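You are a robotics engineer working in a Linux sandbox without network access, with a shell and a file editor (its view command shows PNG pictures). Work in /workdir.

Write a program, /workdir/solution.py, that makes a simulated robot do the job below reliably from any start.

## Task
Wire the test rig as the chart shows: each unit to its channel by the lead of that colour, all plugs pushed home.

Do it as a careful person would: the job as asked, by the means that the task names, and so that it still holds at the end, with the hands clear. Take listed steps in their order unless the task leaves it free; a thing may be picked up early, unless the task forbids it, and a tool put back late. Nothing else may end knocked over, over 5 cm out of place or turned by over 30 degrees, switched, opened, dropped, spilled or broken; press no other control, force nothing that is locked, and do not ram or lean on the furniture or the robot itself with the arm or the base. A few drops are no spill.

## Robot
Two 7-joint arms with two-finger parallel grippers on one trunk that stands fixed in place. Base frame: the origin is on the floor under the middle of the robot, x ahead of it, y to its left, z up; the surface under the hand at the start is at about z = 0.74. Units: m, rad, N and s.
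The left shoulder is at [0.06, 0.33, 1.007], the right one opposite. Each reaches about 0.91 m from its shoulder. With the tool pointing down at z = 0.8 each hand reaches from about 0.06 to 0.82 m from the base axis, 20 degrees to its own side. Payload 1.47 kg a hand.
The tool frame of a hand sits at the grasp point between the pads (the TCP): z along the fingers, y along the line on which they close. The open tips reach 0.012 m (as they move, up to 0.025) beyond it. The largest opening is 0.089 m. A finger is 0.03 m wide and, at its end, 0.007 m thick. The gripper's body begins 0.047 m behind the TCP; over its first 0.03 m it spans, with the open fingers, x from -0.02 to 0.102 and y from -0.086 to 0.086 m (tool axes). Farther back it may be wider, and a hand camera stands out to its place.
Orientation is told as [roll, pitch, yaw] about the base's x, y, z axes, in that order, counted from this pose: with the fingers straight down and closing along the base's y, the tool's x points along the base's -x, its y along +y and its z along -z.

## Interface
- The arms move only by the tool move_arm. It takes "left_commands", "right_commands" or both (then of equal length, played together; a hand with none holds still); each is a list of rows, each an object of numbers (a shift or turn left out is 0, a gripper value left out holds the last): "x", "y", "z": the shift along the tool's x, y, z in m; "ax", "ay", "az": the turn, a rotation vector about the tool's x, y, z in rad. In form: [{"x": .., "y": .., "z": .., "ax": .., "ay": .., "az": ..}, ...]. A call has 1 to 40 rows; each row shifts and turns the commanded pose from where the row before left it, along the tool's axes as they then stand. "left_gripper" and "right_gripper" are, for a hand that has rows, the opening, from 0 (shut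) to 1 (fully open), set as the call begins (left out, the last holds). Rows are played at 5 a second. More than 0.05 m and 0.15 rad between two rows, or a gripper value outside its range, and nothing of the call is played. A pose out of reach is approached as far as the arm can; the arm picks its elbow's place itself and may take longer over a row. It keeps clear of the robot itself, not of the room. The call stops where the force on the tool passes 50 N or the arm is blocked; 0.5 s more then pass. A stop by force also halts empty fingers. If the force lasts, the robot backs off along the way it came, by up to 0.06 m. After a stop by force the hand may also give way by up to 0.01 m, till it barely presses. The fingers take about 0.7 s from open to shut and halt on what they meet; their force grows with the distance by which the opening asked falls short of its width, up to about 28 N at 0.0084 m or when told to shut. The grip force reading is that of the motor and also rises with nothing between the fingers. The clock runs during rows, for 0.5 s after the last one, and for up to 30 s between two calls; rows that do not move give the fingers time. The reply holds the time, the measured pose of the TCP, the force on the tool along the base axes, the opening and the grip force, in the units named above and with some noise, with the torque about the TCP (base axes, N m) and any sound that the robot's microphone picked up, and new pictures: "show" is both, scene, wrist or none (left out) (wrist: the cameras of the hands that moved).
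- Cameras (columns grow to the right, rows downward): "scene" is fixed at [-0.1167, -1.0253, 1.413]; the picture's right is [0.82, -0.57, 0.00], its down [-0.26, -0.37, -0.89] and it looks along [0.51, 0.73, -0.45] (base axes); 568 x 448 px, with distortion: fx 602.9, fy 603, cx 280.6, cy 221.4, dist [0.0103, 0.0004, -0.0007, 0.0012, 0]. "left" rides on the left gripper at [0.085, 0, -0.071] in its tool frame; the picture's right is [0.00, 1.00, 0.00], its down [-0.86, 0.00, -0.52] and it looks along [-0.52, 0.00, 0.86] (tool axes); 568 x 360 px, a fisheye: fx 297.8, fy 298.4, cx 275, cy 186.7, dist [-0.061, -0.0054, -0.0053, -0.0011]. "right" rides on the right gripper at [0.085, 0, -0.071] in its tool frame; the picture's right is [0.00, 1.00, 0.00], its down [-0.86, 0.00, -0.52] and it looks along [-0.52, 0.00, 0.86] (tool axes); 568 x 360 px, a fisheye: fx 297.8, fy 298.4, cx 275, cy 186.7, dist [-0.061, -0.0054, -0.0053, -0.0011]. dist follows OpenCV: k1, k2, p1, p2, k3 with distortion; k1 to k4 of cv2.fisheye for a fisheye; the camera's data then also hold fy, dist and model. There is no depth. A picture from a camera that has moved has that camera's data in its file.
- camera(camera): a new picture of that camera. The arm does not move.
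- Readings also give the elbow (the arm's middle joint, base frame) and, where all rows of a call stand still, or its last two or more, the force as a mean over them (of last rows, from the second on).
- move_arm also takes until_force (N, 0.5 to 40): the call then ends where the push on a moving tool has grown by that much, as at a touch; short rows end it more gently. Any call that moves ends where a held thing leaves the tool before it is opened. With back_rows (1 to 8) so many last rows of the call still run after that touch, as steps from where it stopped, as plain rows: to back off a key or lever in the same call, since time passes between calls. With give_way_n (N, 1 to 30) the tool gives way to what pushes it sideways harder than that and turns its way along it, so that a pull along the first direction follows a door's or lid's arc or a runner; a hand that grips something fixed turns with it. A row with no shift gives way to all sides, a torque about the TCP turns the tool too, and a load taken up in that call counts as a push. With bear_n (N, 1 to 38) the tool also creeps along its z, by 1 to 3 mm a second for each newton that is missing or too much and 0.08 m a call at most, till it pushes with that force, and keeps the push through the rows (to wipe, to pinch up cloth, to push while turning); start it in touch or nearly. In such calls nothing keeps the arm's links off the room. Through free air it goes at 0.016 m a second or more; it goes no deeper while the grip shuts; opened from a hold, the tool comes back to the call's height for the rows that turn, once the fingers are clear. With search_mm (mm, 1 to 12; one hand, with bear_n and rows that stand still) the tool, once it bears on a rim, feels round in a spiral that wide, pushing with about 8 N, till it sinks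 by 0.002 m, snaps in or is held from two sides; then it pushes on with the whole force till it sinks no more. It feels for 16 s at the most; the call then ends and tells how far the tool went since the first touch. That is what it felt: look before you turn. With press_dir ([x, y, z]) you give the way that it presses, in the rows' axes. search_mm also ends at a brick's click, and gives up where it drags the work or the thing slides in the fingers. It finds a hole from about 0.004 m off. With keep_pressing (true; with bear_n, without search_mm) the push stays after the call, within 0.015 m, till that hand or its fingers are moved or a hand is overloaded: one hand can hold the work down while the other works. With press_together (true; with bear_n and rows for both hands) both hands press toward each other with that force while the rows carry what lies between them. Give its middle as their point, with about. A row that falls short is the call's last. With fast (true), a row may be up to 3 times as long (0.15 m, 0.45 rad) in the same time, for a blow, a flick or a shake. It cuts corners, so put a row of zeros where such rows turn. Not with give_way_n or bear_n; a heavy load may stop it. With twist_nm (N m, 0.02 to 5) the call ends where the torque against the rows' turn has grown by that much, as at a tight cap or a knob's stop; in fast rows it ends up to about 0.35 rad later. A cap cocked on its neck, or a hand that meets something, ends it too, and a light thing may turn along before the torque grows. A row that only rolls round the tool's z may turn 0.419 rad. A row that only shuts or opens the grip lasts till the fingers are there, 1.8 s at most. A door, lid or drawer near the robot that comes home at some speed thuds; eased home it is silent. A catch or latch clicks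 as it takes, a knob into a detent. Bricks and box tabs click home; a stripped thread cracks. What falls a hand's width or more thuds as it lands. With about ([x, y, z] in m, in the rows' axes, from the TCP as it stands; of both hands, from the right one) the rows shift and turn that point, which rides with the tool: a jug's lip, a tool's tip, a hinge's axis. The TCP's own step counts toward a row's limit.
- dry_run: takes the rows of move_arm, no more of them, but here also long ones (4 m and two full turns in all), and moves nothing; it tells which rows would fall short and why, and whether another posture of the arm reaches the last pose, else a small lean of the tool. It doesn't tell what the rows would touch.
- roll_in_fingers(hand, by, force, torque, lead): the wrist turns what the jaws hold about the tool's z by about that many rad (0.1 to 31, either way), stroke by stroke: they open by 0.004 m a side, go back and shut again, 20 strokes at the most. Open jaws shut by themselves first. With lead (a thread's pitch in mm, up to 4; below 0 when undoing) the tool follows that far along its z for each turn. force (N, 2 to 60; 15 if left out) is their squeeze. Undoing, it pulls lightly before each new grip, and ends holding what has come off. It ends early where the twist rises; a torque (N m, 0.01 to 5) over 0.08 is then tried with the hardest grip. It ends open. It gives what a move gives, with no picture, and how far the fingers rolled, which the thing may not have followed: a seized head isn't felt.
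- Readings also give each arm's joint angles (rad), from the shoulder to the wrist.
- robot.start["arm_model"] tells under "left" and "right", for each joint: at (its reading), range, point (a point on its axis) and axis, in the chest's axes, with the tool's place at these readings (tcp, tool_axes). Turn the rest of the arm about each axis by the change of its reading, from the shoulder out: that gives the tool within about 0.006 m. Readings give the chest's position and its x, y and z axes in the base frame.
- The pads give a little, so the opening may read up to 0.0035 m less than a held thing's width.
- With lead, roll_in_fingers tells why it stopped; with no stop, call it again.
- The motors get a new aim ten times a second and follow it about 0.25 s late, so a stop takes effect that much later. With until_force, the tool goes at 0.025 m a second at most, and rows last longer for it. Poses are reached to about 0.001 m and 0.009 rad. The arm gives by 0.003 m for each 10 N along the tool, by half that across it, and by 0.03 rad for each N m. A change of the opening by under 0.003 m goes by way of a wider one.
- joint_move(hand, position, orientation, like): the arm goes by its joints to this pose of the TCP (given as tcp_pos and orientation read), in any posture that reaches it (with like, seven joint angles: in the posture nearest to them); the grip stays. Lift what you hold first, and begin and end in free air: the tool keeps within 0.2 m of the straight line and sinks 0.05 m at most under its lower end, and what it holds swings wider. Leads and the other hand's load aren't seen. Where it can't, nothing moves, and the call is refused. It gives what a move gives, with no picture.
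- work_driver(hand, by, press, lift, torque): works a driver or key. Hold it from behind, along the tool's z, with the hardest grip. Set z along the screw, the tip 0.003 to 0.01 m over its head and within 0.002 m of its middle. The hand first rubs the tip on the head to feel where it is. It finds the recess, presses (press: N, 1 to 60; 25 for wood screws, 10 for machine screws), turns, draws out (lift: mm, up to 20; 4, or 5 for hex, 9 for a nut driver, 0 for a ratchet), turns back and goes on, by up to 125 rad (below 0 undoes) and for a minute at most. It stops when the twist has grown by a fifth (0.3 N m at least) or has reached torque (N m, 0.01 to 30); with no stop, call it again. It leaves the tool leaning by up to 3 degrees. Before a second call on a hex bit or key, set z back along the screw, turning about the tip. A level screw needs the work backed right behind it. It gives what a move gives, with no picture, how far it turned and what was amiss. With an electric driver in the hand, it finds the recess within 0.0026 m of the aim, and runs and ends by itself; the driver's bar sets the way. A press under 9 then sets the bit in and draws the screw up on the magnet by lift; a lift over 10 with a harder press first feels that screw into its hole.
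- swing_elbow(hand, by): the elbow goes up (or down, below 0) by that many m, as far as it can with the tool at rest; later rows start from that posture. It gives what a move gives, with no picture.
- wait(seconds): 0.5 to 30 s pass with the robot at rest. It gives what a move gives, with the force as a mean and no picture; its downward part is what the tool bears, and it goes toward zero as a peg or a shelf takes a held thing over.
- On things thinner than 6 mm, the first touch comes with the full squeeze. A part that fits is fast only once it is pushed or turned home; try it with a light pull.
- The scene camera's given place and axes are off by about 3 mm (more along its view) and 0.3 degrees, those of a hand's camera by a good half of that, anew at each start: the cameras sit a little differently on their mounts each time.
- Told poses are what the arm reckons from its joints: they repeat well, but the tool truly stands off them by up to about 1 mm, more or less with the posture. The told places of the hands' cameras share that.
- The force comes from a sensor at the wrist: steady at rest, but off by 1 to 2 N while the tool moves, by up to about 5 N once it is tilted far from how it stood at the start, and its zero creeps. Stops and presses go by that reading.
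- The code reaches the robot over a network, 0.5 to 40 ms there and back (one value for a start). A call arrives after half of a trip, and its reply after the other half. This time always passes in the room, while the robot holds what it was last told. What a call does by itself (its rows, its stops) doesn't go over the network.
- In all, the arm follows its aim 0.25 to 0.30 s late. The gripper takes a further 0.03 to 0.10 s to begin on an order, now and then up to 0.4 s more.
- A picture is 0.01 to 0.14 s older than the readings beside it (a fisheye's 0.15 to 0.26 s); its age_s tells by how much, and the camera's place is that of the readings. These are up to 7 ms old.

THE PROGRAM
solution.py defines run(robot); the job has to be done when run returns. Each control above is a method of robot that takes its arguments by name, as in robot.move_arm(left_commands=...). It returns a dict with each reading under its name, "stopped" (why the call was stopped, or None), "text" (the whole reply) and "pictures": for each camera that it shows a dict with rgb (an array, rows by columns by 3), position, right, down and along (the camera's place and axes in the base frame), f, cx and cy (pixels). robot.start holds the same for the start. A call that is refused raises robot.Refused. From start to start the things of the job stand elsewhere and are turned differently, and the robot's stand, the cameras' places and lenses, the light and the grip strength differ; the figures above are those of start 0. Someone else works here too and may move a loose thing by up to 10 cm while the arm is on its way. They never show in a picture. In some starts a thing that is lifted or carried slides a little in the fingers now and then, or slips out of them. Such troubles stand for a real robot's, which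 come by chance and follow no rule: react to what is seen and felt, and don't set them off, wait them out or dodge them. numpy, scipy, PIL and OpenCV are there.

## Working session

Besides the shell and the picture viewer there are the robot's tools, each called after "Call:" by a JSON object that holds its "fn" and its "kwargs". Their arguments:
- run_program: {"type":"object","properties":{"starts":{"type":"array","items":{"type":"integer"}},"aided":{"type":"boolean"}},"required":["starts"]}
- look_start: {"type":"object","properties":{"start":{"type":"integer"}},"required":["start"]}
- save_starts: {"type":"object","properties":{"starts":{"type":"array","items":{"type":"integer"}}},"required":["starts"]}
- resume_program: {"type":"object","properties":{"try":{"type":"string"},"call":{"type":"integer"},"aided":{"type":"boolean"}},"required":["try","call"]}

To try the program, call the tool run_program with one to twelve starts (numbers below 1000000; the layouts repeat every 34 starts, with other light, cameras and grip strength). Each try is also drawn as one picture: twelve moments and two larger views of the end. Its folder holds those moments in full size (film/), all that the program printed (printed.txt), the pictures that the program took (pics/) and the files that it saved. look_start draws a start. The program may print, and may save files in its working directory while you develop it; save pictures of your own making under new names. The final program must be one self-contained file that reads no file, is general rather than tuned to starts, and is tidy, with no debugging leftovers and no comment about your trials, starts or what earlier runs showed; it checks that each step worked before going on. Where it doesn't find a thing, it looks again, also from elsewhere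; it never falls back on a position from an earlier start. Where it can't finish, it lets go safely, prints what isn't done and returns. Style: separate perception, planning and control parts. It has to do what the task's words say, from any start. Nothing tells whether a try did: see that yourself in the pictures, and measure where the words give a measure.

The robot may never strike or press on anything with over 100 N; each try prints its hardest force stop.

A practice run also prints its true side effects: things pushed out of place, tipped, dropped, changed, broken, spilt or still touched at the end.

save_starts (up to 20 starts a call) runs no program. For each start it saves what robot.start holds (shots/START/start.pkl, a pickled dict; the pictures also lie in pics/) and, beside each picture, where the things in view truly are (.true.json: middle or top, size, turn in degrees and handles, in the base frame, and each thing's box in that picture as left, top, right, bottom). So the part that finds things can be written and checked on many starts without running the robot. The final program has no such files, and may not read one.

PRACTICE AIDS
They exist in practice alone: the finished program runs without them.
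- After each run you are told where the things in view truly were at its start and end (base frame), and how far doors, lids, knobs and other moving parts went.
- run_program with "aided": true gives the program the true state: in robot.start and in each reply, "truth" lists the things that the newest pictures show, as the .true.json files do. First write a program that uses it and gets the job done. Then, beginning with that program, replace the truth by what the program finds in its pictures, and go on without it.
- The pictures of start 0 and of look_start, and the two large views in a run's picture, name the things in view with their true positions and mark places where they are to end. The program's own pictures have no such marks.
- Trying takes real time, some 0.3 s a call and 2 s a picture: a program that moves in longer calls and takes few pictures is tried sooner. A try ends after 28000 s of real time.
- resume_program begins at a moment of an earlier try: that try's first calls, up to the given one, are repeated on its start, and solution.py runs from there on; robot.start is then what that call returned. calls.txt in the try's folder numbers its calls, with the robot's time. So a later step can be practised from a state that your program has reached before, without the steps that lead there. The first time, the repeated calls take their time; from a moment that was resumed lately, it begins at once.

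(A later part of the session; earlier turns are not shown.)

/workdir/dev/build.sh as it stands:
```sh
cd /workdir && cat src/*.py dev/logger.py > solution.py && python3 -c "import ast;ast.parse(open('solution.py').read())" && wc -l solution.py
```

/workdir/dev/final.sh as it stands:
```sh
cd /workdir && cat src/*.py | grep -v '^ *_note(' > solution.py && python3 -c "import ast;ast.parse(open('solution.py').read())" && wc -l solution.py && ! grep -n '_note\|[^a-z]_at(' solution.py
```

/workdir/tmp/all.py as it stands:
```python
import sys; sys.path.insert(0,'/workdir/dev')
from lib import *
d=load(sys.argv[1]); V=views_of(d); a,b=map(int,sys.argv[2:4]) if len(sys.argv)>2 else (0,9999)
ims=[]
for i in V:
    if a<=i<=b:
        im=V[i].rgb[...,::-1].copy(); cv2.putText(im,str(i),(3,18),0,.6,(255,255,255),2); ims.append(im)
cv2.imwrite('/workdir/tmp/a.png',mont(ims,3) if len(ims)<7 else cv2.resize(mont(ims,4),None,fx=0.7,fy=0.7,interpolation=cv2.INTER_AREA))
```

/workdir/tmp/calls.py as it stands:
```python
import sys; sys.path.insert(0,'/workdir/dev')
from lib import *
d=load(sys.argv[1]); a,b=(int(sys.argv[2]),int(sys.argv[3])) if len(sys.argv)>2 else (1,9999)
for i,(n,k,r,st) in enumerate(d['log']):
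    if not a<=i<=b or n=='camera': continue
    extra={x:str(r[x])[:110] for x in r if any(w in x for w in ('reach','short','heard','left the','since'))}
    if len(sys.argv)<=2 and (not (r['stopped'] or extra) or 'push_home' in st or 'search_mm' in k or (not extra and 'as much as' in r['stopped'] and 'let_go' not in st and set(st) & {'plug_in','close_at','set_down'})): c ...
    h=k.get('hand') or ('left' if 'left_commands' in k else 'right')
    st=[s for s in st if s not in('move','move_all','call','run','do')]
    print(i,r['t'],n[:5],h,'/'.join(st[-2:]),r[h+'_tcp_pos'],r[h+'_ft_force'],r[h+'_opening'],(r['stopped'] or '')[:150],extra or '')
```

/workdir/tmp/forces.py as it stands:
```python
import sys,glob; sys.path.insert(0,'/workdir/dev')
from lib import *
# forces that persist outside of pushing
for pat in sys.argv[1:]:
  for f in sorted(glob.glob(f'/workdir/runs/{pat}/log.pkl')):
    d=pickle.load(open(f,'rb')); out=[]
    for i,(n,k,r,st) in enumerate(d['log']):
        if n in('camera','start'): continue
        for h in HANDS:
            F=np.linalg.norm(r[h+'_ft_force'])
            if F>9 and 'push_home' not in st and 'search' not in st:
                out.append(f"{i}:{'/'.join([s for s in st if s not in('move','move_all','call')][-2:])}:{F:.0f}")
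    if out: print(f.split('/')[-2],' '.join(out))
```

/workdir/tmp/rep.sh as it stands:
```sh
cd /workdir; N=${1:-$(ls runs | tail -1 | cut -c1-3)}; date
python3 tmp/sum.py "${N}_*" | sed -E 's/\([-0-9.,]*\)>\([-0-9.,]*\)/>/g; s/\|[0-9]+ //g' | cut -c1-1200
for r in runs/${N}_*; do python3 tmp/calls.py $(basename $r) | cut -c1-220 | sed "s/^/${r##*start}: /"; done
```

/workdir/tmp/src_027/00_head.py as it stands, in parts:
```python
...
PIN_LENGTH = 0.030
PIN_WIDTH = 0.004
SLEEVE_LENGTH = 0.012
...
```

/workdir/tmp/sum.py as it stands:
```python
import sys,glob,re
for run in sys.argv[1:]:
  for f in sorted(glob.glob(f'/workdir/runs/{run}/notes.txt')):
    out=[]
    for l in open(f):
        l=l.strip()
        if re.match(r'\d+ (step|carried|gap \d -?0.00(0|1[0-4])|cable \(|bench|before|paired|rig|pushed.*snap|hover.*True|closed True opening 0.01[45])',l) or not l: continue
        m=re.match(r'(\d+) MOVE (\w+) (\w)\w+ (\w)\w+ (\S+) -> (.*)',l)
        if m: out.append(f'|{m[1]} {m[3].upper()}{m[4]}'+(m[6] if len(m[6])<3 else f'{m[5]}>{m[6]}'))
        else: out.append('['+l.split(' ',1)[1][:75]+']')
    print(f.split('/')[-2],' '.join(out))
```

Call:
{"fn": "run_program", "kwargs": {"starts": [2111,2113,2117,2121,2122,2140,2141,2138,2110,2115,2116,2123], "aided": true}}

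```text
start 2111: the program ran to its end; ended at 481 s after 318 calls; force stops 0; side effects: none; picture: runs/028_start2111/film.png
truly, at the start (base frame, m): red lead middle [0.296, 0.157, 0.743]; red plug middle [0.387, 0.247, 0.747], turned -63.0 degrees; red plug middle [0.422, 0.175, 0.747], turned -64.0 degrees; blue lead middle [0.249, 0.072, 0.744]; blue plug middle [0.375, 0.092, 0.748], turned -98.0 degrees; blue plug middle [0.361, 0.011, 0.747], turned -102.0 degrees; yellow lead middle [0.259, -0.097, 0.743]; yellow plug middle [0.37, -0.034, 0.747], turned -79.0 degrees; yellow plug middle [0.385, -0.113, 0.747], turned -79.0 degrees; green lead middle [0.289, -0.219, 0.743]; green plug middle [0.415, -0.212, 0.747], turned -105.0 degrees; green plug middle [0.394, -0.289, 0.747], turned -105.0 degrees
truly, at the end (base frame, m): red lead middle [0.391, -0.067, 0.758]; red plug middle [0.502, 0.035, 0.78], turned -90.0 degrees; red plug middle [0.502, -0.17, 0.78], turned -90.0 degrees; blue lead middle [0.401, 0.062, 0.758]; blue plug middle [0.502, 0.19, 0.78], turned -90.0 degrees; blue plug middle [0.502, -0.065, 0.78], turned -90.0 degrees; yellow lead middle [0.403, -0.147, 0.757]; yellow plug middle [0.502, -0.015, 0.78], turned -90.0 degrees; yellow plug middle [0.502, -0.28, 0.78], turned -90.0 degrees; green lead middle [0.393, 0.193, 0.758]; green plug middle [0.502, 0.3, 0.78], turned -90.0 degrees; green plug middle [0.502, 0.085, 0.78], turned -90.0 degrees; pony middle [0.297, -0.574, 0.787], turned -90.0 degrees; pony middle [0.347, -0.574, 0.787], turned -90.0 degrees; pony middle [0.297, -0.64, 0.787], turned -90.0 degrees; pony middle [0.347, -0.64, 0.787], turned -90.0 degrees
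All four leads are wired as the chart shows.
real time 1178

start 2113: the program ran to its end; ended at 495 s after 320 calls; force stops 0; side effects: none; picture: runs/028_start2113/film.png
truly, at the start (base frame, m): red lead middle [0.295, 0.179, 0.74]; red plug middle [0.414, 0.221, 0.747], turned -89.0 degrees; red plug middle [0.416, 0.141, 0.748], turned -88.0 degrees; blue lead middle [0.398, 0.137, 0.743]; blue plug middle [0.507, 0.203, 0.747], turned -77.0 degrees; blue plug middle [0.524, 0.125, 0.747], turned -79.0 degrees; yellow lead middle [0.362, 0.061, 0.744]; yellow plug middle [0.488, 0.051, 0.748], turned -113.0 degrees; yellow plug middle [0.457, -0.024, 0.747], turned -112.0 degrees; green lead middle [0.432, -0.199, 0.743]; green plug middle [0.558, -0.184, 0.747], turned -102.0 degrees; green plug middle [0.541, -0.263, 0.747], turned -102.0 degrees
truly, at the end (base frame, m): red lead middle [0.491, -0.017, 0.758]; red plug middle [0.602, 0.085, 0.78], turned -90.0 degrees; red plug middle [0.602, -0.12, 0.78], turned -90.0 degrees; blue lead middle [0.501, 0.115, 0.757]; blue plug middle [0.602, 0.24, 0.78], turned -90.0 degrees; blue plug middle [0.602, -0.015, 0.78], turned -90.0 degrees; yellow lead middle [0.503, -0.098, 0.756]; yellow plug middle [0.602, 0.035, 0.78], turned -90.0 degrees; yellow plug middle [0.602, -0.23, 0.78], turned -90.0 degrees; green lead middle [0.494, 0.25, 0.758]; green plug middle [0.602, 0.35, 0.78], turned -90.0 degrees; green plug middle [0.602, 0.135, 0.78], turned -90.0 degrees; pony middle [0.397, -0.524, 0.787], turned -90.0 degrees; pony middle [0.397, -0.59, 0.787], turned -90.0 degrees; pony middle [0.447, -0.524, 0.787], turned -90.0 degrees; pony middle [0.447, -0.59, 0.787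], turned -90.0 degrees
All four leads are wired as the chart shows.
real time 846

start 2117: the program ran to its end; ended at 564 s after 342 calls; force stops 0; side effects: none; picture: runs/028_start2117/film.png
truly, at the start (base frame, m): red lead middle [0.314, 0.349, 0.743]; red plug middle [0.441, 0.337, 0.747], turned -113.0 degrees; red plug middle [0.409, 0.264, 0.747], turned -113.0 degrees; blue lead middle [0.29, 0.096, 0.743]; blue plug middle [0.412, 0.13, 0.747], turned -93.0 degrees; blue plug middle [0.408, 0.05, 0.747], turned -94.0 degrees; yellow lead middle [0.298, 0.039, 0.744]; yellow plug middle [0.415, 0.091, 0.747], turned -84.0 degrees; yellow plug middle [0.421, 0.011, 0.747], turned -85.0 degrees; green lead middle [0.315, -0.159, 0.743]; green plug middle [0.434, -0.203, 0.747], turned -129.0 degrees; green plug middle [0.384, -0.266, 0.747], turned -129.0 degrees; wiring chart middle [0.762, -0.035, 0.873], turned -92.0 degrees
truly, at the end (base frame, m): red lead middle [0.391, -0.067, 0.758]; red plug middle [0.502, 0.035, 0.78], turned -90.0 degrees; red plug middle [0.502, -0.17, 0.78], turned -90.0 degrees; blue lead middle [0.401, 0.063, 0.758]; blue plug middle [0.502, 0.19, 0.78], turned -90.0 degrees; blue plug middle [0.502, -0.065, 0.78], turned -90.0 degrees; yellow lead middle [0.403, -0.147, 0.757]; yellow plug middle [0.502, -0.015, 0.78], turned -90.0 degrees; yellow plug middle [0.502, -0.28, 0.78], turned -90.0 degrees; green lead middle [0.393, 0.193, 0.758]; green plug middle [0.502, 0.3, 0.78], turned -90.0 degrees; green plug middle [0.502, 0.085, 0.78], turned -90.0 degrees; pony middle [0.297, -0.574, 0.787], turned -90.0 degrees; pony middle [0.347, -0.574, 0.787], turned -90.0 degrees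; pony middle [0.297, -0.64, 0.787], turned -90.0 degrees; pony middle [0.347, -0.64, 0.787], turned -90.0 degrees
All four leads are wired as the chart shows.
real time 997

start 2121: the program ran to its end; ended at 471 s after 300 calls; force stops 0; side effects: none; picture: runs/028_start2121/film.png
truly, at the start (base frame, m): red lead middle [0.315, 0.251, 0.744]; red plug middle [0.413, 0.331, 0.747], turned -68.0 degrees; red plug middle [0.443, 0.257, 0.747], turned -68.0 degrees; blue lead middle [0.293, 0.153, 0.744]; blue plug middle [0.413, 0.175, 0.748], turned -100.0 degrees; blue plug middle [0.412, 0.096, 0.747], turned -99.0 degrees; yellow lead middle [0.254, -0.03, 0.743]; yellow plug middle [0.38, -0.019, 0.747], turned -103.0 degrees; yellow plug middle [0.361, -0.097, 0.747], turned -103.0 degrees; green lead middle [0.234, -0.189, 0.743]; green plug middle [0.354, -0.147, 0.747], turned -89.0 degrees; green plug middle [0.355, -0.227, 0.747], turned -89.0 degrees; wiring chart middle [0.767, -0.086, 0.873], turned -90.0 degrees
truly, at the end (base frame, m): red lead middle [0.428, -0.059, 0.77]; red plug middle [0.502, 0.035, 0.78], turned -90.0 degrees; red plug middle [0.502, -0.17, 0.78], turned -90.0 degrees; blue lead middle [0.402, 0.059, 0.758]; blue plug middle [0.502, 0.19, 0.78], turned -90.0 degrees; blue plug middle [0.502, -0.065, 0.78], turned -90.0 degrees; yellow lead middle [0.403, -0.149, 0.756]; yellow plug middle [0.502, -0.015, 0.78], turned -90.0 degrees; yellow plug middle [0.502, -0.28, 0.78], turned -90.0 degrees; green lead middle [0.393, 0.193, 0.758]; green plug middle [0.502, 0.3, 0.78], turned -90.0 degrees; green plug middle [0.502, 0.085, 0.78], turned -90.0 degrees; pony middle [0.297, -0.574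, 0.787], turned -90.0 degrees; pony middle [0.347, -0.574, 0.787], turned -90.0 degrees; pony middle [0.297, -0.64, 0.787], turned -90.0 degrees; pony middle [0.347, -0.64, 0.787], turned -90.0 degrees
All four leads are wired as the chart shows.
real time 1150

start 2122: the program ran to its end; ended at 449 s after 292 calls; force stops 0; side effects: none; picture: runs/028_start2122/film.png
truly, at the start (base frame, m): red lead middle [0.264, 0.056, 0.745]; red plug middle [0.338, 0.161, 0.747], turned -55.0 degrees; red plug middle [0.384, 0.095, 0.748], turned -53.0 degrees; blue lead middle [0.286, 0.009, 0.743]; blue plug middle [0.412, 0.029, 0.747], turned -98.0 degrees; blue plug middle [0.398, -0.05, 0.747], turned -99.0 degrees; yellow lead middle [0.295, -0.129, 0.743]; yellow plug middle [0.416, -0.091, 0.747], turned -91.0 degrees; yellow plug middle [0.414, -0.171, 0.747], turned -91.0 degrees; green lead middle [0.265, -0.374, 0.743]; green plug middle [0.359, -0.289, 0.747], turned -66.0 degrees; green plug middle [0.391, -0.362, 0.747], turned -66.0 degrees; wiring chart middle [0.722, -0.01, 0.873], turned -94.0 degrees; pony middle [0.347, -0.674, 0.787], turned -90.0 degrees; pony middle [0.297, -0.674, 0.787], turned -90.0 degrees
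truly, at the end (base frame, m): red lead middle [0.391, -0.167, 0.758]; red plug middle [0.502, -0.065, 0.78], turned -90.0 degrees; red plug middle [0.502, -0.27, 0.78], turned -90.0 degrees; blue lead middle [0.401, -0.036, 0.758]; blue plug middle [0.502, 0.09, 0.78], turned -90.0 degrees; blue plug middle [0.502, -0.165, 0.78], turned -90.0 degrees; yellow lead middle [0.403, -0.247, 0.757]; yellow plug middle [0.502, -0.115, 0.78], turned -90.0 degrees; yellow plug middle [0.502, -0.38, 0.78], turned -90.0 degrees; green lead middle [0.393, 0.093, 0.758]; green plug middle [0.502, 0.2, 0.78], turned -90.0 degrees; green plug middle [0.502, -0.015, 0.78], turned -90.0 degrees; pony middle [0.297, -0.674, 0.787], turned -90.0 degrees; pony middle [0.347, -0.674, 0.787], turned -90.0 degrees; pony middle [0.297, -0.74, 0.787], turned -90.0 degrees; pony middle [0.347, -0.74, 0.787], turned -90.0 degrees
All four leads are wired as the chart shows.
real time 1065

start 2140: the program ran to its end; ended at 494 s after 323 calls; force stops 0; side effects: none; picture: runs/028_start2140/film.png
truly, at the start (base frame, m): red lead middle [0.296, 0.255, 0.744]; red plug middle [0.388, 0.345, 0.747], turned -65.0 degrees; red plug middle [0.419, 0.272, 0.748], turned -62.0 degrees; blue lead middle [0.337, 0.154, 0.744]; blue plug middle [0.45, 0.208, 0.747], turned -82.0 degrees; blue plug middle [0.462, 0.129, 0.747], turned -84.0 degrees; yellow lead middle [0.331, -0.012, 0.743]; yellow plug middle [0.436, 0.06, 0.747], turned -74.0 degrees; yellow plug middle [0.458, -0.017, 0.747], turned -74.0 degrees; green lead middle [0.295, -0.136, 0.743]; green plug middle [0.418, -0.105, 0.747], turned -95.0 degrees; green plug middle [0.412, -0.185, 0.747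], turned -95.0 degrees
truly, at the end (base frame, m): red lead middle [0.454, 0.001, 0.759]; red plug middle [0.552, 0.085, 0.78], turned -9.0 degrees; red plug middle [0.552, -0.12, 0.78], turned -90.0 degrees; blue lead middle [0.454, 0.106, 0.758]; blue plug middle [0.552, 0.24, 0.78], turned -90.0 degrees; blue plug middle [0.552, -0.015, 0.78], turned -90.0 degrees; yellow lead middle [0.453, -0.097, 0.756]; yellow plug middle [0.552, 0.035, 0.78], turned -90.0 degrees; yellow plug middle [0.552, -0.23, 0.78], turned -90.0 degrees; green lead middle [0.443, 0.25, 0.758]; green plug middle [0.552, 0.35, 0.78], turned -90.0 degrees; green plug middle [0.552, 0.135, 0.78], turned -90.0 degrees; pony middle [0.347, -0.524, 0.787], turned -90.0 degrees; pony middle [0.397, -0.524, 0.787], turned -90.0 degrees; pony middle [0.347, -0.59, 0.787], turned -90.0 degrees; pony middle [0.397, -0.59, 0.787], turned -90.0 degrees
All four leads are wired as the chart shows.
real time 845

start 2141: the program ran to its end; ended at 471 s after 312 calls; force stops 0; side effects: none; picture: runs/028_start2141/film.png
truly, at the start (base frame, m): red lead middle [0.309, 0.275, 0.743]; red plug middle [0.436, 0.263, 0.747], turned -114.0 degrees; red plug middle [0.404, 0.19, 0.747], turned -114.0 degrees; blue lead middle [0.285, -0.078, 0.743]; blue plug middle [0.409, -0.044, 0.747], turned -95.0 degrees; blue plug middle [0.402, -0.124, 0.747], turned -95.0 degrees; yellow lead middle [0.297, -0.138, 0.744]; yellow plug middle [0.415, -0.088, 0.747], turned -86.0 degrees; yellow plug middle [0.419, -0.167, 0.747], turned -87.0 degrees; green lead middle [0.259, -0.326, 0.743]; green plug middle [0.368, -0.26, 0.747], turned -77.0 degrees; green plug middle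 [0.386, -0.338, 0.747], turned -77.0 degrees
truly, at the end (base frame, m): red lead middle [0.391, -0.117, 0.758]; red plug middle [0.502, -0.015, 0.78], turned -90.0 degrees; red plug middle [0.502, -0.22, 0.78], turned -90.0 degrees; blue lead middle [0.401, 0.013, 0.757]; blue plug middle [0.502, 0.14, 0.78], turned -90.0 degrees; blue plug middle [0.502, -0.115, 0.78], turned -90.0 degrees; yellow lead middle [0.403, -0.196, 0.758]; yellow plug middle [0.502, -0.065, 0.78], turned -90.0 degrees; yellow plug middle [0.502, -0.33, 0.78], turned -90.0 degrees; green lead middle [0.393, 0.143, 0.758]; green plug middle [0.502, 0.25, 0.78], turned -90.0 degrees; green plug middle [0.502, 0.035, 0.78], turned -90.0 degrees; pony middle [0.297, -0.624, 0.787], turned -90.0 degrees; pony middle [0.347, -0.624, 0.787], turned -90.0 degrees; pony middle [0.297, -0.69, 0.787], turned -90.0 degrees; pony middle [0.347, -0.69, 0.787], turned -90.0 degrees
All four leads are wired as the chart shows.
real time 1059

start 2138: the program ran to its end; ended at 460 s after 308 calls; force stops 0; side effects: none; picture: runs/028_start2138/film.png
truly, at the start (base frame, m): red lead middle [0.333, 0.183, 0.743]; red plug middle [0.452, 0.227, 0.747], turned -88.0 degrees; red plug middle [0.455, 0.148, 0.747], turned -88.0 degrees; blue lead middle [0.353, -0.001, 0.743]; blue plug middle [0.479, 0.009, 0.747], turned -104.0 degrees; blue plug middle [0.46, -0.069, 0.747], turned -104.0 degrees; yellow lead middle [0.369, -0.208, 0.743]; yellow plug middle [0.486, -0.159, 0.747], turned -86.0 degrees; yellow plug middle [0.493, -0.238, 0.747], turned -85.0 degrees; green lead middle [0.342, -0.28, 0.744]; green plug middle [0.47, -0.297, 0.748], turned -112.0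 degrees; green plug middle [0.434, -0.36, 0.747], turned -115.0 degrees; wiring chart middle [0.773, -0.001, 0.873], turned -93.0 degrees
truly, at the end (base frame, m): red lead middle [0.441, -0.167, 0.758]; red plug middle [0.552, -0.065, 0.78], turned -90.0 degrees; red plug middle [0.552, -0.27, 0.78], turned -90.0 degrees; blue lead middle [0.451, -0.036, 0.758]; blue plug middle [0.552, 0.09, 0.78], turned -90.0 degrees; blue plug middle [0.552, -0.165, 0.78], turned -90.0 degrees; yellow lead middle [0.453, -0.247, 0.757]; yellow plug middle [0.552, -0.115, 0.78], turned -90.0 degrees; yellow plug middle [0.552, -0.38, 0.78], turned -90.0 degrees; green lead middle [0.443, 0.093, 0.758]; green plug middle [0.552, 0.2, 0.78], turned -90.0 degrees; green plug middle [0.552, -0.015, 0.78], turned -90.0 degrees; pony middle [0.347, -0.674, 0.787], turned -90.0 degrees; pony middle [0.397, -0.674, 0.787], turned -90.0 degrees; pony middle [0.347, -0.74, 0.787], turned -90.0 degrees; pony middle [0.397, -0.74, 0.787], turned -90.0 degrees
All four leads are wired as the chart shows.
real time 809

start 2110: the program ran to its end; ended at 460 s after 300 calls; force stops 0; side effects: none; picture: runs/028_start2110/film.png
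truly, at the start (base frame, m): red lead middle [0.323, 0.265, 0.743]; red plug middle [0.431, 0.331, 0.747], turned -77.0 degrees; red plug middle [0.449, 0.253, 0.747], turned -77.0 degrees; blue lead middle [0.292, 0.104, 0.743]; blue plug middle [0.417, 0.125, 0.747], turned -99.0 degrees; blue plug middle [0.405, 0.046, 0.747], turned -99.0 degrees; yellow lead middle [0.254, 0.044, 0.744]; yellow plug middle [0.375, 0.084, 0.747], turned -90.0 degrees; yellow plug middle [0.375, 0.004, 0.747], turned -90.0 degrees; green lead middle [0.265, -0.226, 0.743]; green plug middle [0.388, -0.196, 0.747], turned -95.0 degrees; green plug middle [0.381, -0.276, 0.747], turned -95.0 degrees
truly, at the end (base frame, m): red lead middle [0.391, -0.066, 0.758]; red plug middle [0.502, 0.035, 0.78], turned -90.0 degrees; red plug middle [0.502, -0.17, 0.78], turned -90.0 degrees; blue lead middle [0.401, 0.063, 0.758]; blue plug middle [0.502, 0.19, 0.78], turned -90.0 degrees; blue plug middle [0.502, -0.065, 0.78], turned -90.0 degrees; yellow lead middle [0.403, -0.148, 0.757]; yellow plug middle [0.502, -0.015, 0.78], turned -90.0 degrees; yellow plug middle [0.502, -0.28, 0.78], turned -90.0 degrees; green lead middle [0.393, 0.193, 0.758]; green plug middle [0.502, 0.3, 0.78], turned -90.0 degrees; green plug middle [0.502, 0.085, 0.78], turned -90.0 degrees; pony middle [0.297, -0.574, 0.787], turned -90.0 degrees; pony middle [0.347, -0.574, 0.787], turned -90.0 degrees; pony middle [0.297, -0.64, 0.787], turned -90.0 degrees; pony middle [0.347, -0.64, 0.787], turned -90.0 degrees
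All four leads are wired as the chart shows.
real time 1110

start 2115: the program ran to its end; ended at 488 s after 318 calls; force stops 0; side effects: none; picture: runs/028_start2115/film.png
truly, at the start (base frame, m): red lead middle [0.32, 0.285, 0.743]; red plug middle [0.43, 0.348, 0.747], turned -79.0 degrees; red plug middle [0.446, 0.269, 0.747], turned -79.0 degrees; blue lead middle [0.353, 0.163, 0.743]; blue plug middle [0.48, 0.163, 0.747], turned -108.0 degrees; blue plug middle [0.455, 0.087, 0.747], turned -108.0 degrees; yellow lead middle [0.348, -0.031, 0.743]; yellow plug middle [0.457, 0.035, 0.747], turned -77.0 degrees; yellow plug middle [0.475, -0.043, 0.747], turned -77.0 degrees; green lead middle [0.332, -0.173, 0.743]; green plug middle [0.458, -0.156, 0.747], turned -100.0 degrees; green plug middle [0.443, -0.234, 0.747], turned -100.0 degrees; wiring chart middle [0.794, 0.171, 0.873], turned -95.0 degrees; light switch rocker middle [0.935, 0.47, 1.193], turned to 7.0 degrees (shut -7.0, open 7.0)
truly, at the end (base frame, m): red lead middle [0.441, -0.017, 0.758]; red plug middle [0.552, 0.085, 0.78], turned -90.0 degrees; red plug middle [0.552, -0.12, 0.78], turned -90.0 degrees; blue lead middle [0.451, 0.114, 0.758]; blue plug middle [0.552, 0.24, 0.78], turned -90.0 degrees; blue plug middle [0.552, -0.015, 0.78], turned -90.0 degrees; yellow lead middle [0.453, -0.097, 0.757]; yellow plug middle [0.552, 0.035, 0.78], turned -90.0 degrees; yellow plug middle [0.552, -0.23, 0.78], turned -90.0 degrees; green lead middle [0.443, 0.243, 0.758]; green plug middle [0.552, 0.35, 0.78], turned -90.0 degrees; green plug middle [0.552, 0.135, 0.78], turned -90.0 degrees; pony middle [0.347, -0.524, 0.787], turned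 -90.0 degrees; pony middle [0.397, -0.524, 0.787], turned -90.0 degrees; pony middle [0.347, -0.59, 0.787], turned -90.0 degrees; pony middle [0.397, -0.59, 0.787], turned -90.0 degrees
truly, parts that move: light switch rocker turns from -7 (shut) to 7 (open) degrees: 7 at the start, 7 to 7 on the way, 7 at the end
All four leads are wired as the chart shows.
real time 804

start 2116: the program ran to its end; ended at 463 s after 304 calls; force stops 0; side effects: none; picture: runs/028_start2116/film.png
truly, at the start (base frame, m): red lead middle [0.238, 0.271, 0.743]; red plug middle [0.365, 0.259, 0.747], turned -114.0 degrees; red plug middle [0.332, 0.186, 0.747], turned -114.0 degrees; blue lead middle [0.301, 0.035, 0.743]; blue plug middle [0.398, 0.117, 0.747], turned -68.0 degrees; blue plug middle [0.428, 0.043, 0.747], turned -68.0 degrees; yellow lead middle [0.309, -0.093, 0.743]; yellow plug middle [0.426, -0.042, 0.747], turned -85.0 degrees; yellow plug middle [0.433, -0.122, 0.747], turned -85.0 degrees; green lead middle [0.324, -0.218, 0.743]; green plug middle [0.451, -0.226, 0.747], turned -112.0 degrees; green plug middle [0.42, -0.3, 0.747], turned -112.0 degrees
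truly, at the end (base frame, m): red lead middle [0.39, -0.067, 0.758]; red plug middle [0.502, 0.035, 0.78], turned -90.0 degrees; red plug middle [0.502, -0.17, 0.78], turned -90.0 degrees; blue lead middle [0.401, 0.063, 0.758]; blue plug middle [0.502, 0.19, 0.78], turned -90.0 degrees; blue plug middle [0.502, -0.065, 0.78], turned -90.0 degrees; yellow lead middle [0.403, -0.147, 0.757]; yellow plug middle [0.502, -0.015, 0.78], turned -90.0 degrees; yellow plug middle [0.502, -0.28, 0.78], turned -90.0 degrees; green lead middle [0.393, 0.193, 0.757]; green plug middle [0.502, 0.3, 0.78], turned -90.0 degrees; green plug middle [0.502, 0.085, 0.78], turned -90.0 degrees; pony middle [0.297, -0.574, 0.787], turned -90.0 degrees; pony middle [0.347, -0.574, 0.787], turned -90.0 degrees; pony middle [0.297, -0.64, 0.787], turned -90.0 degrees; pony middle [0.347, -0.64, 0.787], turned -90.0 degrees
All four leads are wired as the chart shows.
real time 1107

start 2123: the program ran to its end; ended at 523 s after 331 calls; force stops 0; side effects: none; picture: runs/028_start2123/film.png
truly, at the start (base frame, m): red lead middle [0.233, 0.286, 0.742]; red plug middle [0.353, 0.327, 0.747], turned -90.0 degrees; red plug middle [0.354, 0.247, 0.747], turned -90.0 degrees; blue lead middle [0.324, 0.059, 0.743]; blue plug middle [0.391, 0.162, 0.747], turned -54.0 degrees; blue plug middle [0.448, 0.103, 0.747], turned -53.0 degrees; yellow lead middle [0.325, 0.014, 0.745]; yellow plug middle [0.458, 0.01, 0.748], turned -108.0 degrees; yellow plug middle [0.421, -0.06, 0.747], turned -106.0 degrees; green lead middle [0.299, -0.144, 0.743]; green plug middle [0.424, -0.119, 0.747], turned -97.0 degrees; green plug middle [0.414, -0.198, 0.747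], turned -97.0 degrees
truly, at the end (base frame, m): red lead middle [0.391, -0.017, 0.758]; red plug middle [0.502, 0.085, 0.78], turned -90.0 degrees; red plug middle [0.502, -0.12, 0.78], turned -90.0 degrees; blue lead middle [0.401, 0.113, 0.758]; blue plug middle [0.502, 0.24, 0.78], turned -90.0 degrees; blue plug middle [0.502, -0.015, 0.78], turned -90.0 degrees; yellow lead middle [0.403, -0.097, 0.757]; yellow plug middle [0.502, 0.035, 0.78], turned -90.0 degrees; yellow plug middle [0.502, -0.23, 0.78], turned -90.0 degrees; green lead middle [0.394, 0.252, 0.758]; green plug middle [0.502, 0.35, 0.78], turned -90.0 degrees; green plug middle [0.502, 0.135, 0.78], turned -90.0 degrees; pony middle [0.297, -0.524, 0.787], turned -90.0 degrees; pony middle [0.347, -0.524, 0.787], turned -90.0 degrees; pony middle [0.297, -0.59, 0.787], turned -90.0 degrees; pony middle [0.347, -0.59, 0.787], turned -90.0 degrees
All four leads are wired as the chart shows.
real time 1241
```

```bash
cd /workdir; sh tmp/rep.sh 028; python3 tmp/forces.py '028_*'
```

```text
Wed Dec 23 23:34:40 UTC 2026
028_start2110 Rg> Rg> Ry7 Ly4 [touch 0.0014] [searched 0.0198] Lb1 Rb5 Lr6 Lr3 Rg> Lg0 Rg2
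028_start2111 Rg> Rg> Ry4 Ry7 [hauled None] Lr> Rb5 Lb1 Lr6 Lr3 Rg> Lg0 Rg2
028_start2113 Rg> Rg> Ly4 Ry7 Lb1 Lb5 [hauled None] Rr6 Lr3 Rg> Lg0 Rg> Lg2 [touch 0.0008] [searched 0.0159]
028_start2115 Rg> Rg> Ly4 [touch -0.0005] [searched 0.0176] Ry7 Lr> Lb1 Rb5 Lr6 Lr3 Rg> Lg0 Rg2
028_start2116 Rg> Rg> Ry4 Ry7 Lb1 Rb5 Lr6 Lr3 Rg> Lg0 Rg2
028_start2117 Rg> Rg> Ry7 [hauled None] [touch 0.0027] [searched 0.0237] LP> [closed True opening 0.0064 z 0.7674 raised 0.0012 pre 0.022] RT> [tug caught True 0.0028] [tug dragged True None] Rb> Ry4 Rb5 Lb1 Lr6 Lr3 Rg> Lg0 Rg2 [touch 0.0018] [searched 0.0211]
028_start2121 Rg> Rg> Ry4 [touch 0.0025] [searched 0.0232] Ry7 Lb1 Rb5 [touch 0.0021] [searched 0.0183] Lr6 Lr3 Rg> Lg0 Rg2
028_start2122 Rg> Rg> Ry4 Ry7 Lr> Lb1 Rb5 Rr6 Lr3 Rg0 Rg2 [touch 0.0022] [searched 0.0222] [gap 2 0.0018 q 1.00]
028_start2123 Rg> Rg> Ly4 Ry7 Lr> Lb1 Lb5 Lr6 Lr3 Rg> Lg0 [touch 0.0033] [searched 0.0250] LB> Lg2
028_start2138 Rg> Rg> Ry4 Ry7 Lb1 Rb5 Rr6 Lr3 [touch 0.0019] [searched 0.0104] Rg> Lg0 Rg2
028_start2140 Rg> Rg> Ly4 Ry7 Lb1 Lb5 Lr6 Lr3 [touch 0.0006] [searched 0.0161] Rg> Lg0 LB> Lg2
028_start2141 Ry> Rb5 Lb1 Rg> Rg> Ry4 Ry7 Rr6 Rr3 Rg> Lg0 Rg2
```

```bash
cd /workdir; sed -i 's/^PIN_WIDTH = 0.004/PIN_WIDTH = 0.006/' src/00_head.py; sh dev/final.sh; awk 'length>120{print FILENAME":"NR": "length}' solution.py; python3 -m pyflakes solution.py 2>&1 | head; python3 - <<'E'
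import ast,re
s=open('/workdir/solution.py').read()
t=ast.parse(s)
names=[]
for n in ast.walk(t):
    if isinstance(n,(ast.FunctionDef,ast.ClassDef)): names.append(n.name)
for n in t.body:
    if isinstance(n,ast.Assign):
        for x in ast.walk(n.targets[0]):
            if isinstance(x,ast.Name): names.append(x.id)
print([n for n in names if len(re.findall(r'\b'+n+r'\b',s))<2])
E
sh dev/build.sh
```

```text
1537 solution.py
solution.py:900: 125
solution.py:964: 122
python3.13: No module named pyflakes
[]
1592 solution.py
```

Call:
{"fn": "run_program", "kwargs": {"starts": [2117,2063,2102,2151], "aided": true}}

```text
start 2117: the program ran to its end; ended at 504 s after 325 calls; force stops 0; side effects: none; picture: runs/029_start2117/film.png
truly, at the start (base frame, m): red lead middle [0.314, 0.349, 0.743]; red plug middle [0.441, 0.337, 0.747], turned -113.0 degrees; red plug middle [0.409, 0.264, 0.747], turned -113.0 degrees; blue lead middle [0.29, 0.096, 0.743]; blue plug middle [0.412, 0.13, 0.747], turned -93.0 degrees; blue plug middle [0.408, 0.05, 0.747], turned -94.0 degrees; yellow lead middle [0.298, 0.039, 0.744]; yellow plug middle [0.415, 0.091, 0.747], turned -84.0 degrees; yellow plug middle [0.421, 0.011, 0.747], turned -85.0 degrees; green lead middle [0.315, -0.159, 0.743]; green plug middle [0.434, -0.203, 0.747], turned -129.0 degrees; green plug middle [0.384, -0.266, 0.747], turned -129.0 degrees; wiring chart middle [0.762, -0.035, 0.873], turned -92.0 degrees
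truly, at the end (base frame, m): red lead middle [0.391, -0.067, 0.758]; red plug middle [0.502, 0.035, 0.78], turned -90.0 degrees; red plug middle [0.502, -0.17, 0.78], turned -90.0 degrees; blue lead middle [0.401, 0.064, 0.758]; blue plug middle [0.502, 0.19, 0.78], turned -90.0 degrees; blue plug middle [0.502, -0.065, 0.78], turned -90.0 degrees; yellow lead middle [0.405, -0.151, 0.756]; yellow plug middle [0.502, -0.015, 0.78], turned -90.0 degrees; yellow plug middle [0.502, -0.28, 0.78], turned -90.0 degrees; green lead middle [0.393, 0.193, 0.758]; green plug middle [0.502, 0.3, 0.78], turned -90.0 degrees; green plug middle [0.502, 0.085, 0.78], turned -90.0 degrees; pony middle [0.297, -0.574, 0.787], turned -90.0 degrees; pony middle [0.347, -0.574, 0.787], turned -90.0 degrees; pony middle [0.297, -0.64, 0.787], turned -90.0 degrees; pony middle [0.347, -0.64, 0.787], turned -90.0 degrees
All four leads are wired as the chart shows.
real time 861

start 2063: the program ran to its end; ended at 598 s after 380 calls; force stops 0; side effects: none; picture: runs/029_start2063/film.png
truly, at the start (base frame, m): red lead middle [0.301, 0.167, 0.743]; red plug middle [0.377, 0.269, 0.747], turned -55.0 degrees; red plug middle [0.422, 0.203, 0.747], turned -57.0 degrees; blue lead middle [0.3, 0.103, 0.745]; blue plug middle [0.42, 0.137, 0.748], turned -95.0 degrees; blue plug middle [0.42, 0.057, 0.747], turned -91.0 degrees; yellow lead middle [0.316, -0.114, 0.744]; yellow plug middle [0.385, -0.005, 0.747], turned -52.0 degrees; yellow plug middle [0.437, -0.073, 0.747], turned -52.0 degrees; green lead middle [0.279, -0.123, 0.743]; green plug middle [0.393, -0.166, 0.747], turned -127.0 degrees; green plug middle [0.35, -0.233, 0.747],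 turned -129.0 degrees; wiring chart middle [0.763, 0.04, 0.873], turned -86.0 degrees
truly, at the end (base frame, m): red lead middle [0.391, -0.066, 0.758]; red plug middle [0.502, 0.035, 0.78], turned -90.0 degrees; red plug middle [0.502, -0.17, 0.78], turned -90.0 degrees; blue lead middle [0.4, 0.064, 0.758]; blue plug middle [0.502, 0.19, 0.78], turned -90.0 degrees; blue plug middle [0.502, -0.065, 0.78], turned -90.0 degrees; yellow lead middle [0.403, -0.142, 0.757]; yellow plug middle [0.502, -0.015, 0.78], turned -90.0 degrees; yellow plug middle [0.502, -0.28, 0.78], turned -91.0 degrees; green lead middle [0.393, 0.188, 0.763]; green plug middle [0.502, 0.085, 0.78], turned 90.0 degrees; green plug middle [0.502, 0.3, 0.78], turned 164.0 degrees; pony middle [0.297, -0.574, 0.787], turned -90.0 degrees; pony middle [0.347, -0.574, 0.787], turned -90.0 degrees; pony middle [0.297, -0.64, 0.787], turned -90.0 degrees; pony middle [0.347, -0.64, 0.787], turned -90.0 degrees
All four leads are wired as the chart shows.
real time 1272

start 2102: the program ran to its end; ended at 525 s after 328 calls; force stops 0; side effects: none; picture: runs/029_start2102/film.png
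truly, at the start (base frame, m): red lead middle [0.286, 0.173, 0.743]; red plug middle [0.385, 0.255, 0.747], turned -70.0 degrees; red plug middle [0.41, 0.179, 0.748], turned -66.0 degrees; blue lead middle [0.309, 0.113, 0.744]; blue plug middle [0.434, 0.132, 0.747], turned -99.0 degrees; blue plug middle [0.421, 0.053, 0.747], turned -99.0 degrees; yellow lead middle [0.253, -0.082, 0.743]; yellow plug middle [0.361, -0.015, 0.747], turned -76.0 degrees; yellow plug middle [0.381, -0.093, 0.747], turned -78.0 degrees; green lead middle [0.238, -0.134, 0.745]; green plug middle [0.358, -0.172, 0.748], turned -126.0 degrees; green plug middle [0.313, -0.239, 0.747], turned -124.0 degrees; wiring chart middle [0.734, 0.142, 0.873], turned -92.0 degrees
truly, at the end (base frame, m): red lead middle [0.392, -0.074, 0.759]; red plug middle [0.502, 0.035, 0.78], turned -90.0 degrees; red plug middle [0.502, -0.17, 0.78], turned -90.0 degrees; blue lead middle [0.401, 0.063, 0.758]; blue plug middle [0.502, 0.19, 0.78], turned -90.0 degrees; blue plug middle [0.502, -0.065, 0.78], turned -90.0 degrees; yellow lead middle [0.403, -0.148, 0.757]; yellow plug middle [0.502, -0.015, 0.78], turned -90.0 degrees; yellow plug middle [0.502, -0.28, 0.78], turned -90.0 degrees; green lead middle [0.393, 0.193, 0.758]; green plug middle [0.502, 0.3, 0.78], turned -90.0 degrees; green plug middle [0.502, 0.085, 0.78], turned -90.0 degrees; pony middle [0.297, -0.574, 0.787], turned -90.0 degrees; pony middle [0.347, -0.574, 0.787], turned -90.0 degrees; pony middle [0.297, -0.64, 0.787], turned -90.0 degrees; pony middle [0.347, -0.64, 0.787], turned -90.0 degrees
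All four leads are wired as the chart shows.
real time 1368

start 2151: the program ran to its end; ended at 537 s after 354 calls; force stops 0; side effects: none; picture: runs/029_start2151/film.png
truly, at the start (base frame, m): red lead middle [0.314, 0.349, 0.743]; red plug middle [0.441, 0.337, 0.747], turned -113.0 degrees; red plug middle [0.409, 0.264, 0.747], turned -113.0 degrees; blue lead middle [0.29, 0.096, 0.743]; blue plug middle [0.412, 0.13, 0.747], turned -93.0 degrees; blue plug middle [0.408, 0.05, 0.747], turned -94.0 degrees; yellow lead middle [0.298, 0.039, 0.744]; yellow plug middle [0.415, 0.091, 0.747], turned -84.0 degrees; yellow plug middle [0.421, 0.011, 0.747], turned -85.0 degrees; green lead middle [0.315, -0.159, 0.743]; green plug middle [0.434, -0.203, 0.747], turned -129.0 degrees; green plug middle [0.384, -0.266, 0.747], turned -129.0 degrees; wiring chart middle [0.762, -0.036, 0.873], turned -92.0 degrees
truly, at the end (base frame, m): red lead middle [0.391, -0.067, 0.758]; red plug middle [0.502, 0.035, 0.78], turned -90.0 degrees; red plug middle [0.502, -0.17, 0.78], turned -90.0 degrees; blue lead middle [0.401, 0.062, 0.758]; blue plug middle [0.502, 0.19, 0.78], turned -90.0 degrees; blue plug middle [0.502, -0.065, 0.78], turned -90.0 degrees; yellow lead middle [0.403, -0.148, 0.757]; yellow plug middle [0.502, -0.015, 0.78], turned -90.0 degrees; yellow plug middle [0.502, -0.28, 0.78], turned -90.0 degrees; green lead middle [0.393, 0.193, 0.758]; green plug middle [0.502, 0.3, 0.78], turned -90.0 degrees; green plug middle [0.502, 0.085, 0.78], turned -90.0 degrees; pony middle [0.297, -0.574, 0.787], turned -90.0 degrees; pony middle [0.347, -0.574, 0.787], turned -90.0 degrees; pony middle [0.297, -0.64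, 0.787], turned -90.0 degrees; pony middle [0.347, -0.64, 0.787], turned -90.0 degrees
All four leads are wired as the chart shows.
real time 915
```

```bash
cd /workdir; sh tmp/rep.sh 029; python3 tmp/forces.py '029_*'
```

```text
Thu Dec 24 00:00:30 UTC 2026
029_start2063 Rg> Rg> Rg> Ry4 Rg> Ry7 [touch 0.0020] [searched 0.0221] Lr> Lb1 Rb5 Lr6 Lr3 [touch 0.0010] [searched 0.0194] Rg> Lg0 [hauled None] [touch 0.0006] [searched 0.0115] LB> Lg2
029_start2102 Rg> Rg> Ry4 Ry7 Lr> LP> [closed True opening 0.0064 z 0.767 raised 0.0000 pre 0.024] [CARRY FAILED opening 0.0064 None] Lb1 Rb5 [hauled None] [touch 0.0014] [searched 0.0210] Rr6 [touch 0.0017] [searched 0.0162] Lr3 [touch -0.0023] [searched 0.0172] Rg> Lg0 [touch 0.0023] [searched 0.0295] Lg2 [gap 5 0.0017 q 0.99]
029_start2117 Rg> Rg> Ry7 [hauled None] [touch 0.0014] [searched 0.0178] LP> [closed True opening 0.0064 z 0.7689 raised 0.0017 pre 0.024] [CARRY FAILED opening 0.0064 None] Ry4 Lb1 Rb5 Lr6 Lr3 Rg> Lg0 Rg2
029_start2151 Rg> Rg> Ry7 [hauled None] LP> [closed False opening 0.0063 z 0.7687 raised 0.0020 pre 0.024] RT> [tug caught True 0.0027] [tug dragged True None] Rb> [not under the hand] RP> [closed True opening 0.0063 z 0.7701 raised 0.0035 pre 0.024] [CARRY FAILED opening 0.0063 None] Ry4 Rb5 Lb1 Lr6 Lr3 Rg> Lg0 Rg2
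```

```bash
cd /workdir; grep -B8 -A6 "not under" runs/029_start2151/notes.txt | cut -c1-330; n=$(grep "not under" runs/029_start2151/notes.txt | cut -d' ' -f1); python3 tmp/all.py 029_start2151 $((n-5)) $((n+12))
```

```text
94 closed False opening 0.0063 z 0.7687 raised 0.0020 pre 0.024
101 bench {'red': [(0.074, 0.331, -0.4), (0.106, 0.258, -0.4)], 'yellow': [(0.123, 0.044, 1.53)], 'green': [(0.123, -0.338, -0.49), (0.204, -0.362, -0.28)], 'blue': [(0.103, 0.12, -0.03), (0.106, 0.017, -0.11)]}
101 MOVE ybrg right TUG (0.12,-0.01,-1.5) -> (0.11,-0.11,-1.5)
106 cable (array([ 0.38093275, -0.0040842 ,  0.75033781]), np.float64(-1.7114377437795807))
110 tug caught True 0.0027
111 tug dragged True None
118 bench {'red': [(0.074, 0.331, -0.38), (0.106, 0.257, -0.4)], 'yellow': [(0.113, -0.062, 1.33)], 'green': [(0.203, -0.362, -0.28), (0.123, -0.338, -0.47)], 'blue': [(0.104, 0.12, -0.02), (0.118, -0.021, -0.47)]}
118 MOVE ybrg right blue (0.12,-0.02,-0.5) -> (0.22,-0.10,0.0)
122 not under the hand
126 bench {'red': [(0.074, 0.331, -0.39), (0.106, 0.257, -0.41)], 'yellow': [(0.113, -0.062, 1.33)], 'green': [(0.204, -0.362, -0.26), (0.123, -0.338, -0.49)], 'blue': [(0.104, 0.12, -0.03), (0.118, -0.021, -0.45)]}
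126 MOVE ybrg right PIN (0.09,-0.04,-0.4) -> (0.18,-0.10,0.0)
130 hover q 0.90 room 0.100 free True
134 closed True opening 0.0063 z 0.7701 raised 0.0035 pre 0.024
135 CARRY FAILED opening 0.0063 None
143 bench {'red': [(0.074, 0.331, -0.4), (0.106, 0.257, -0.4)], 'yellow': [(0.095, -0.089, 0.93)], 'green': [(0.204, -0.362, -0.26), (0.123, -0.338, -0.48)], 'blue': [(0.116, 0.102, 0.33), (0.204, -0.094, -0.63)]}
```

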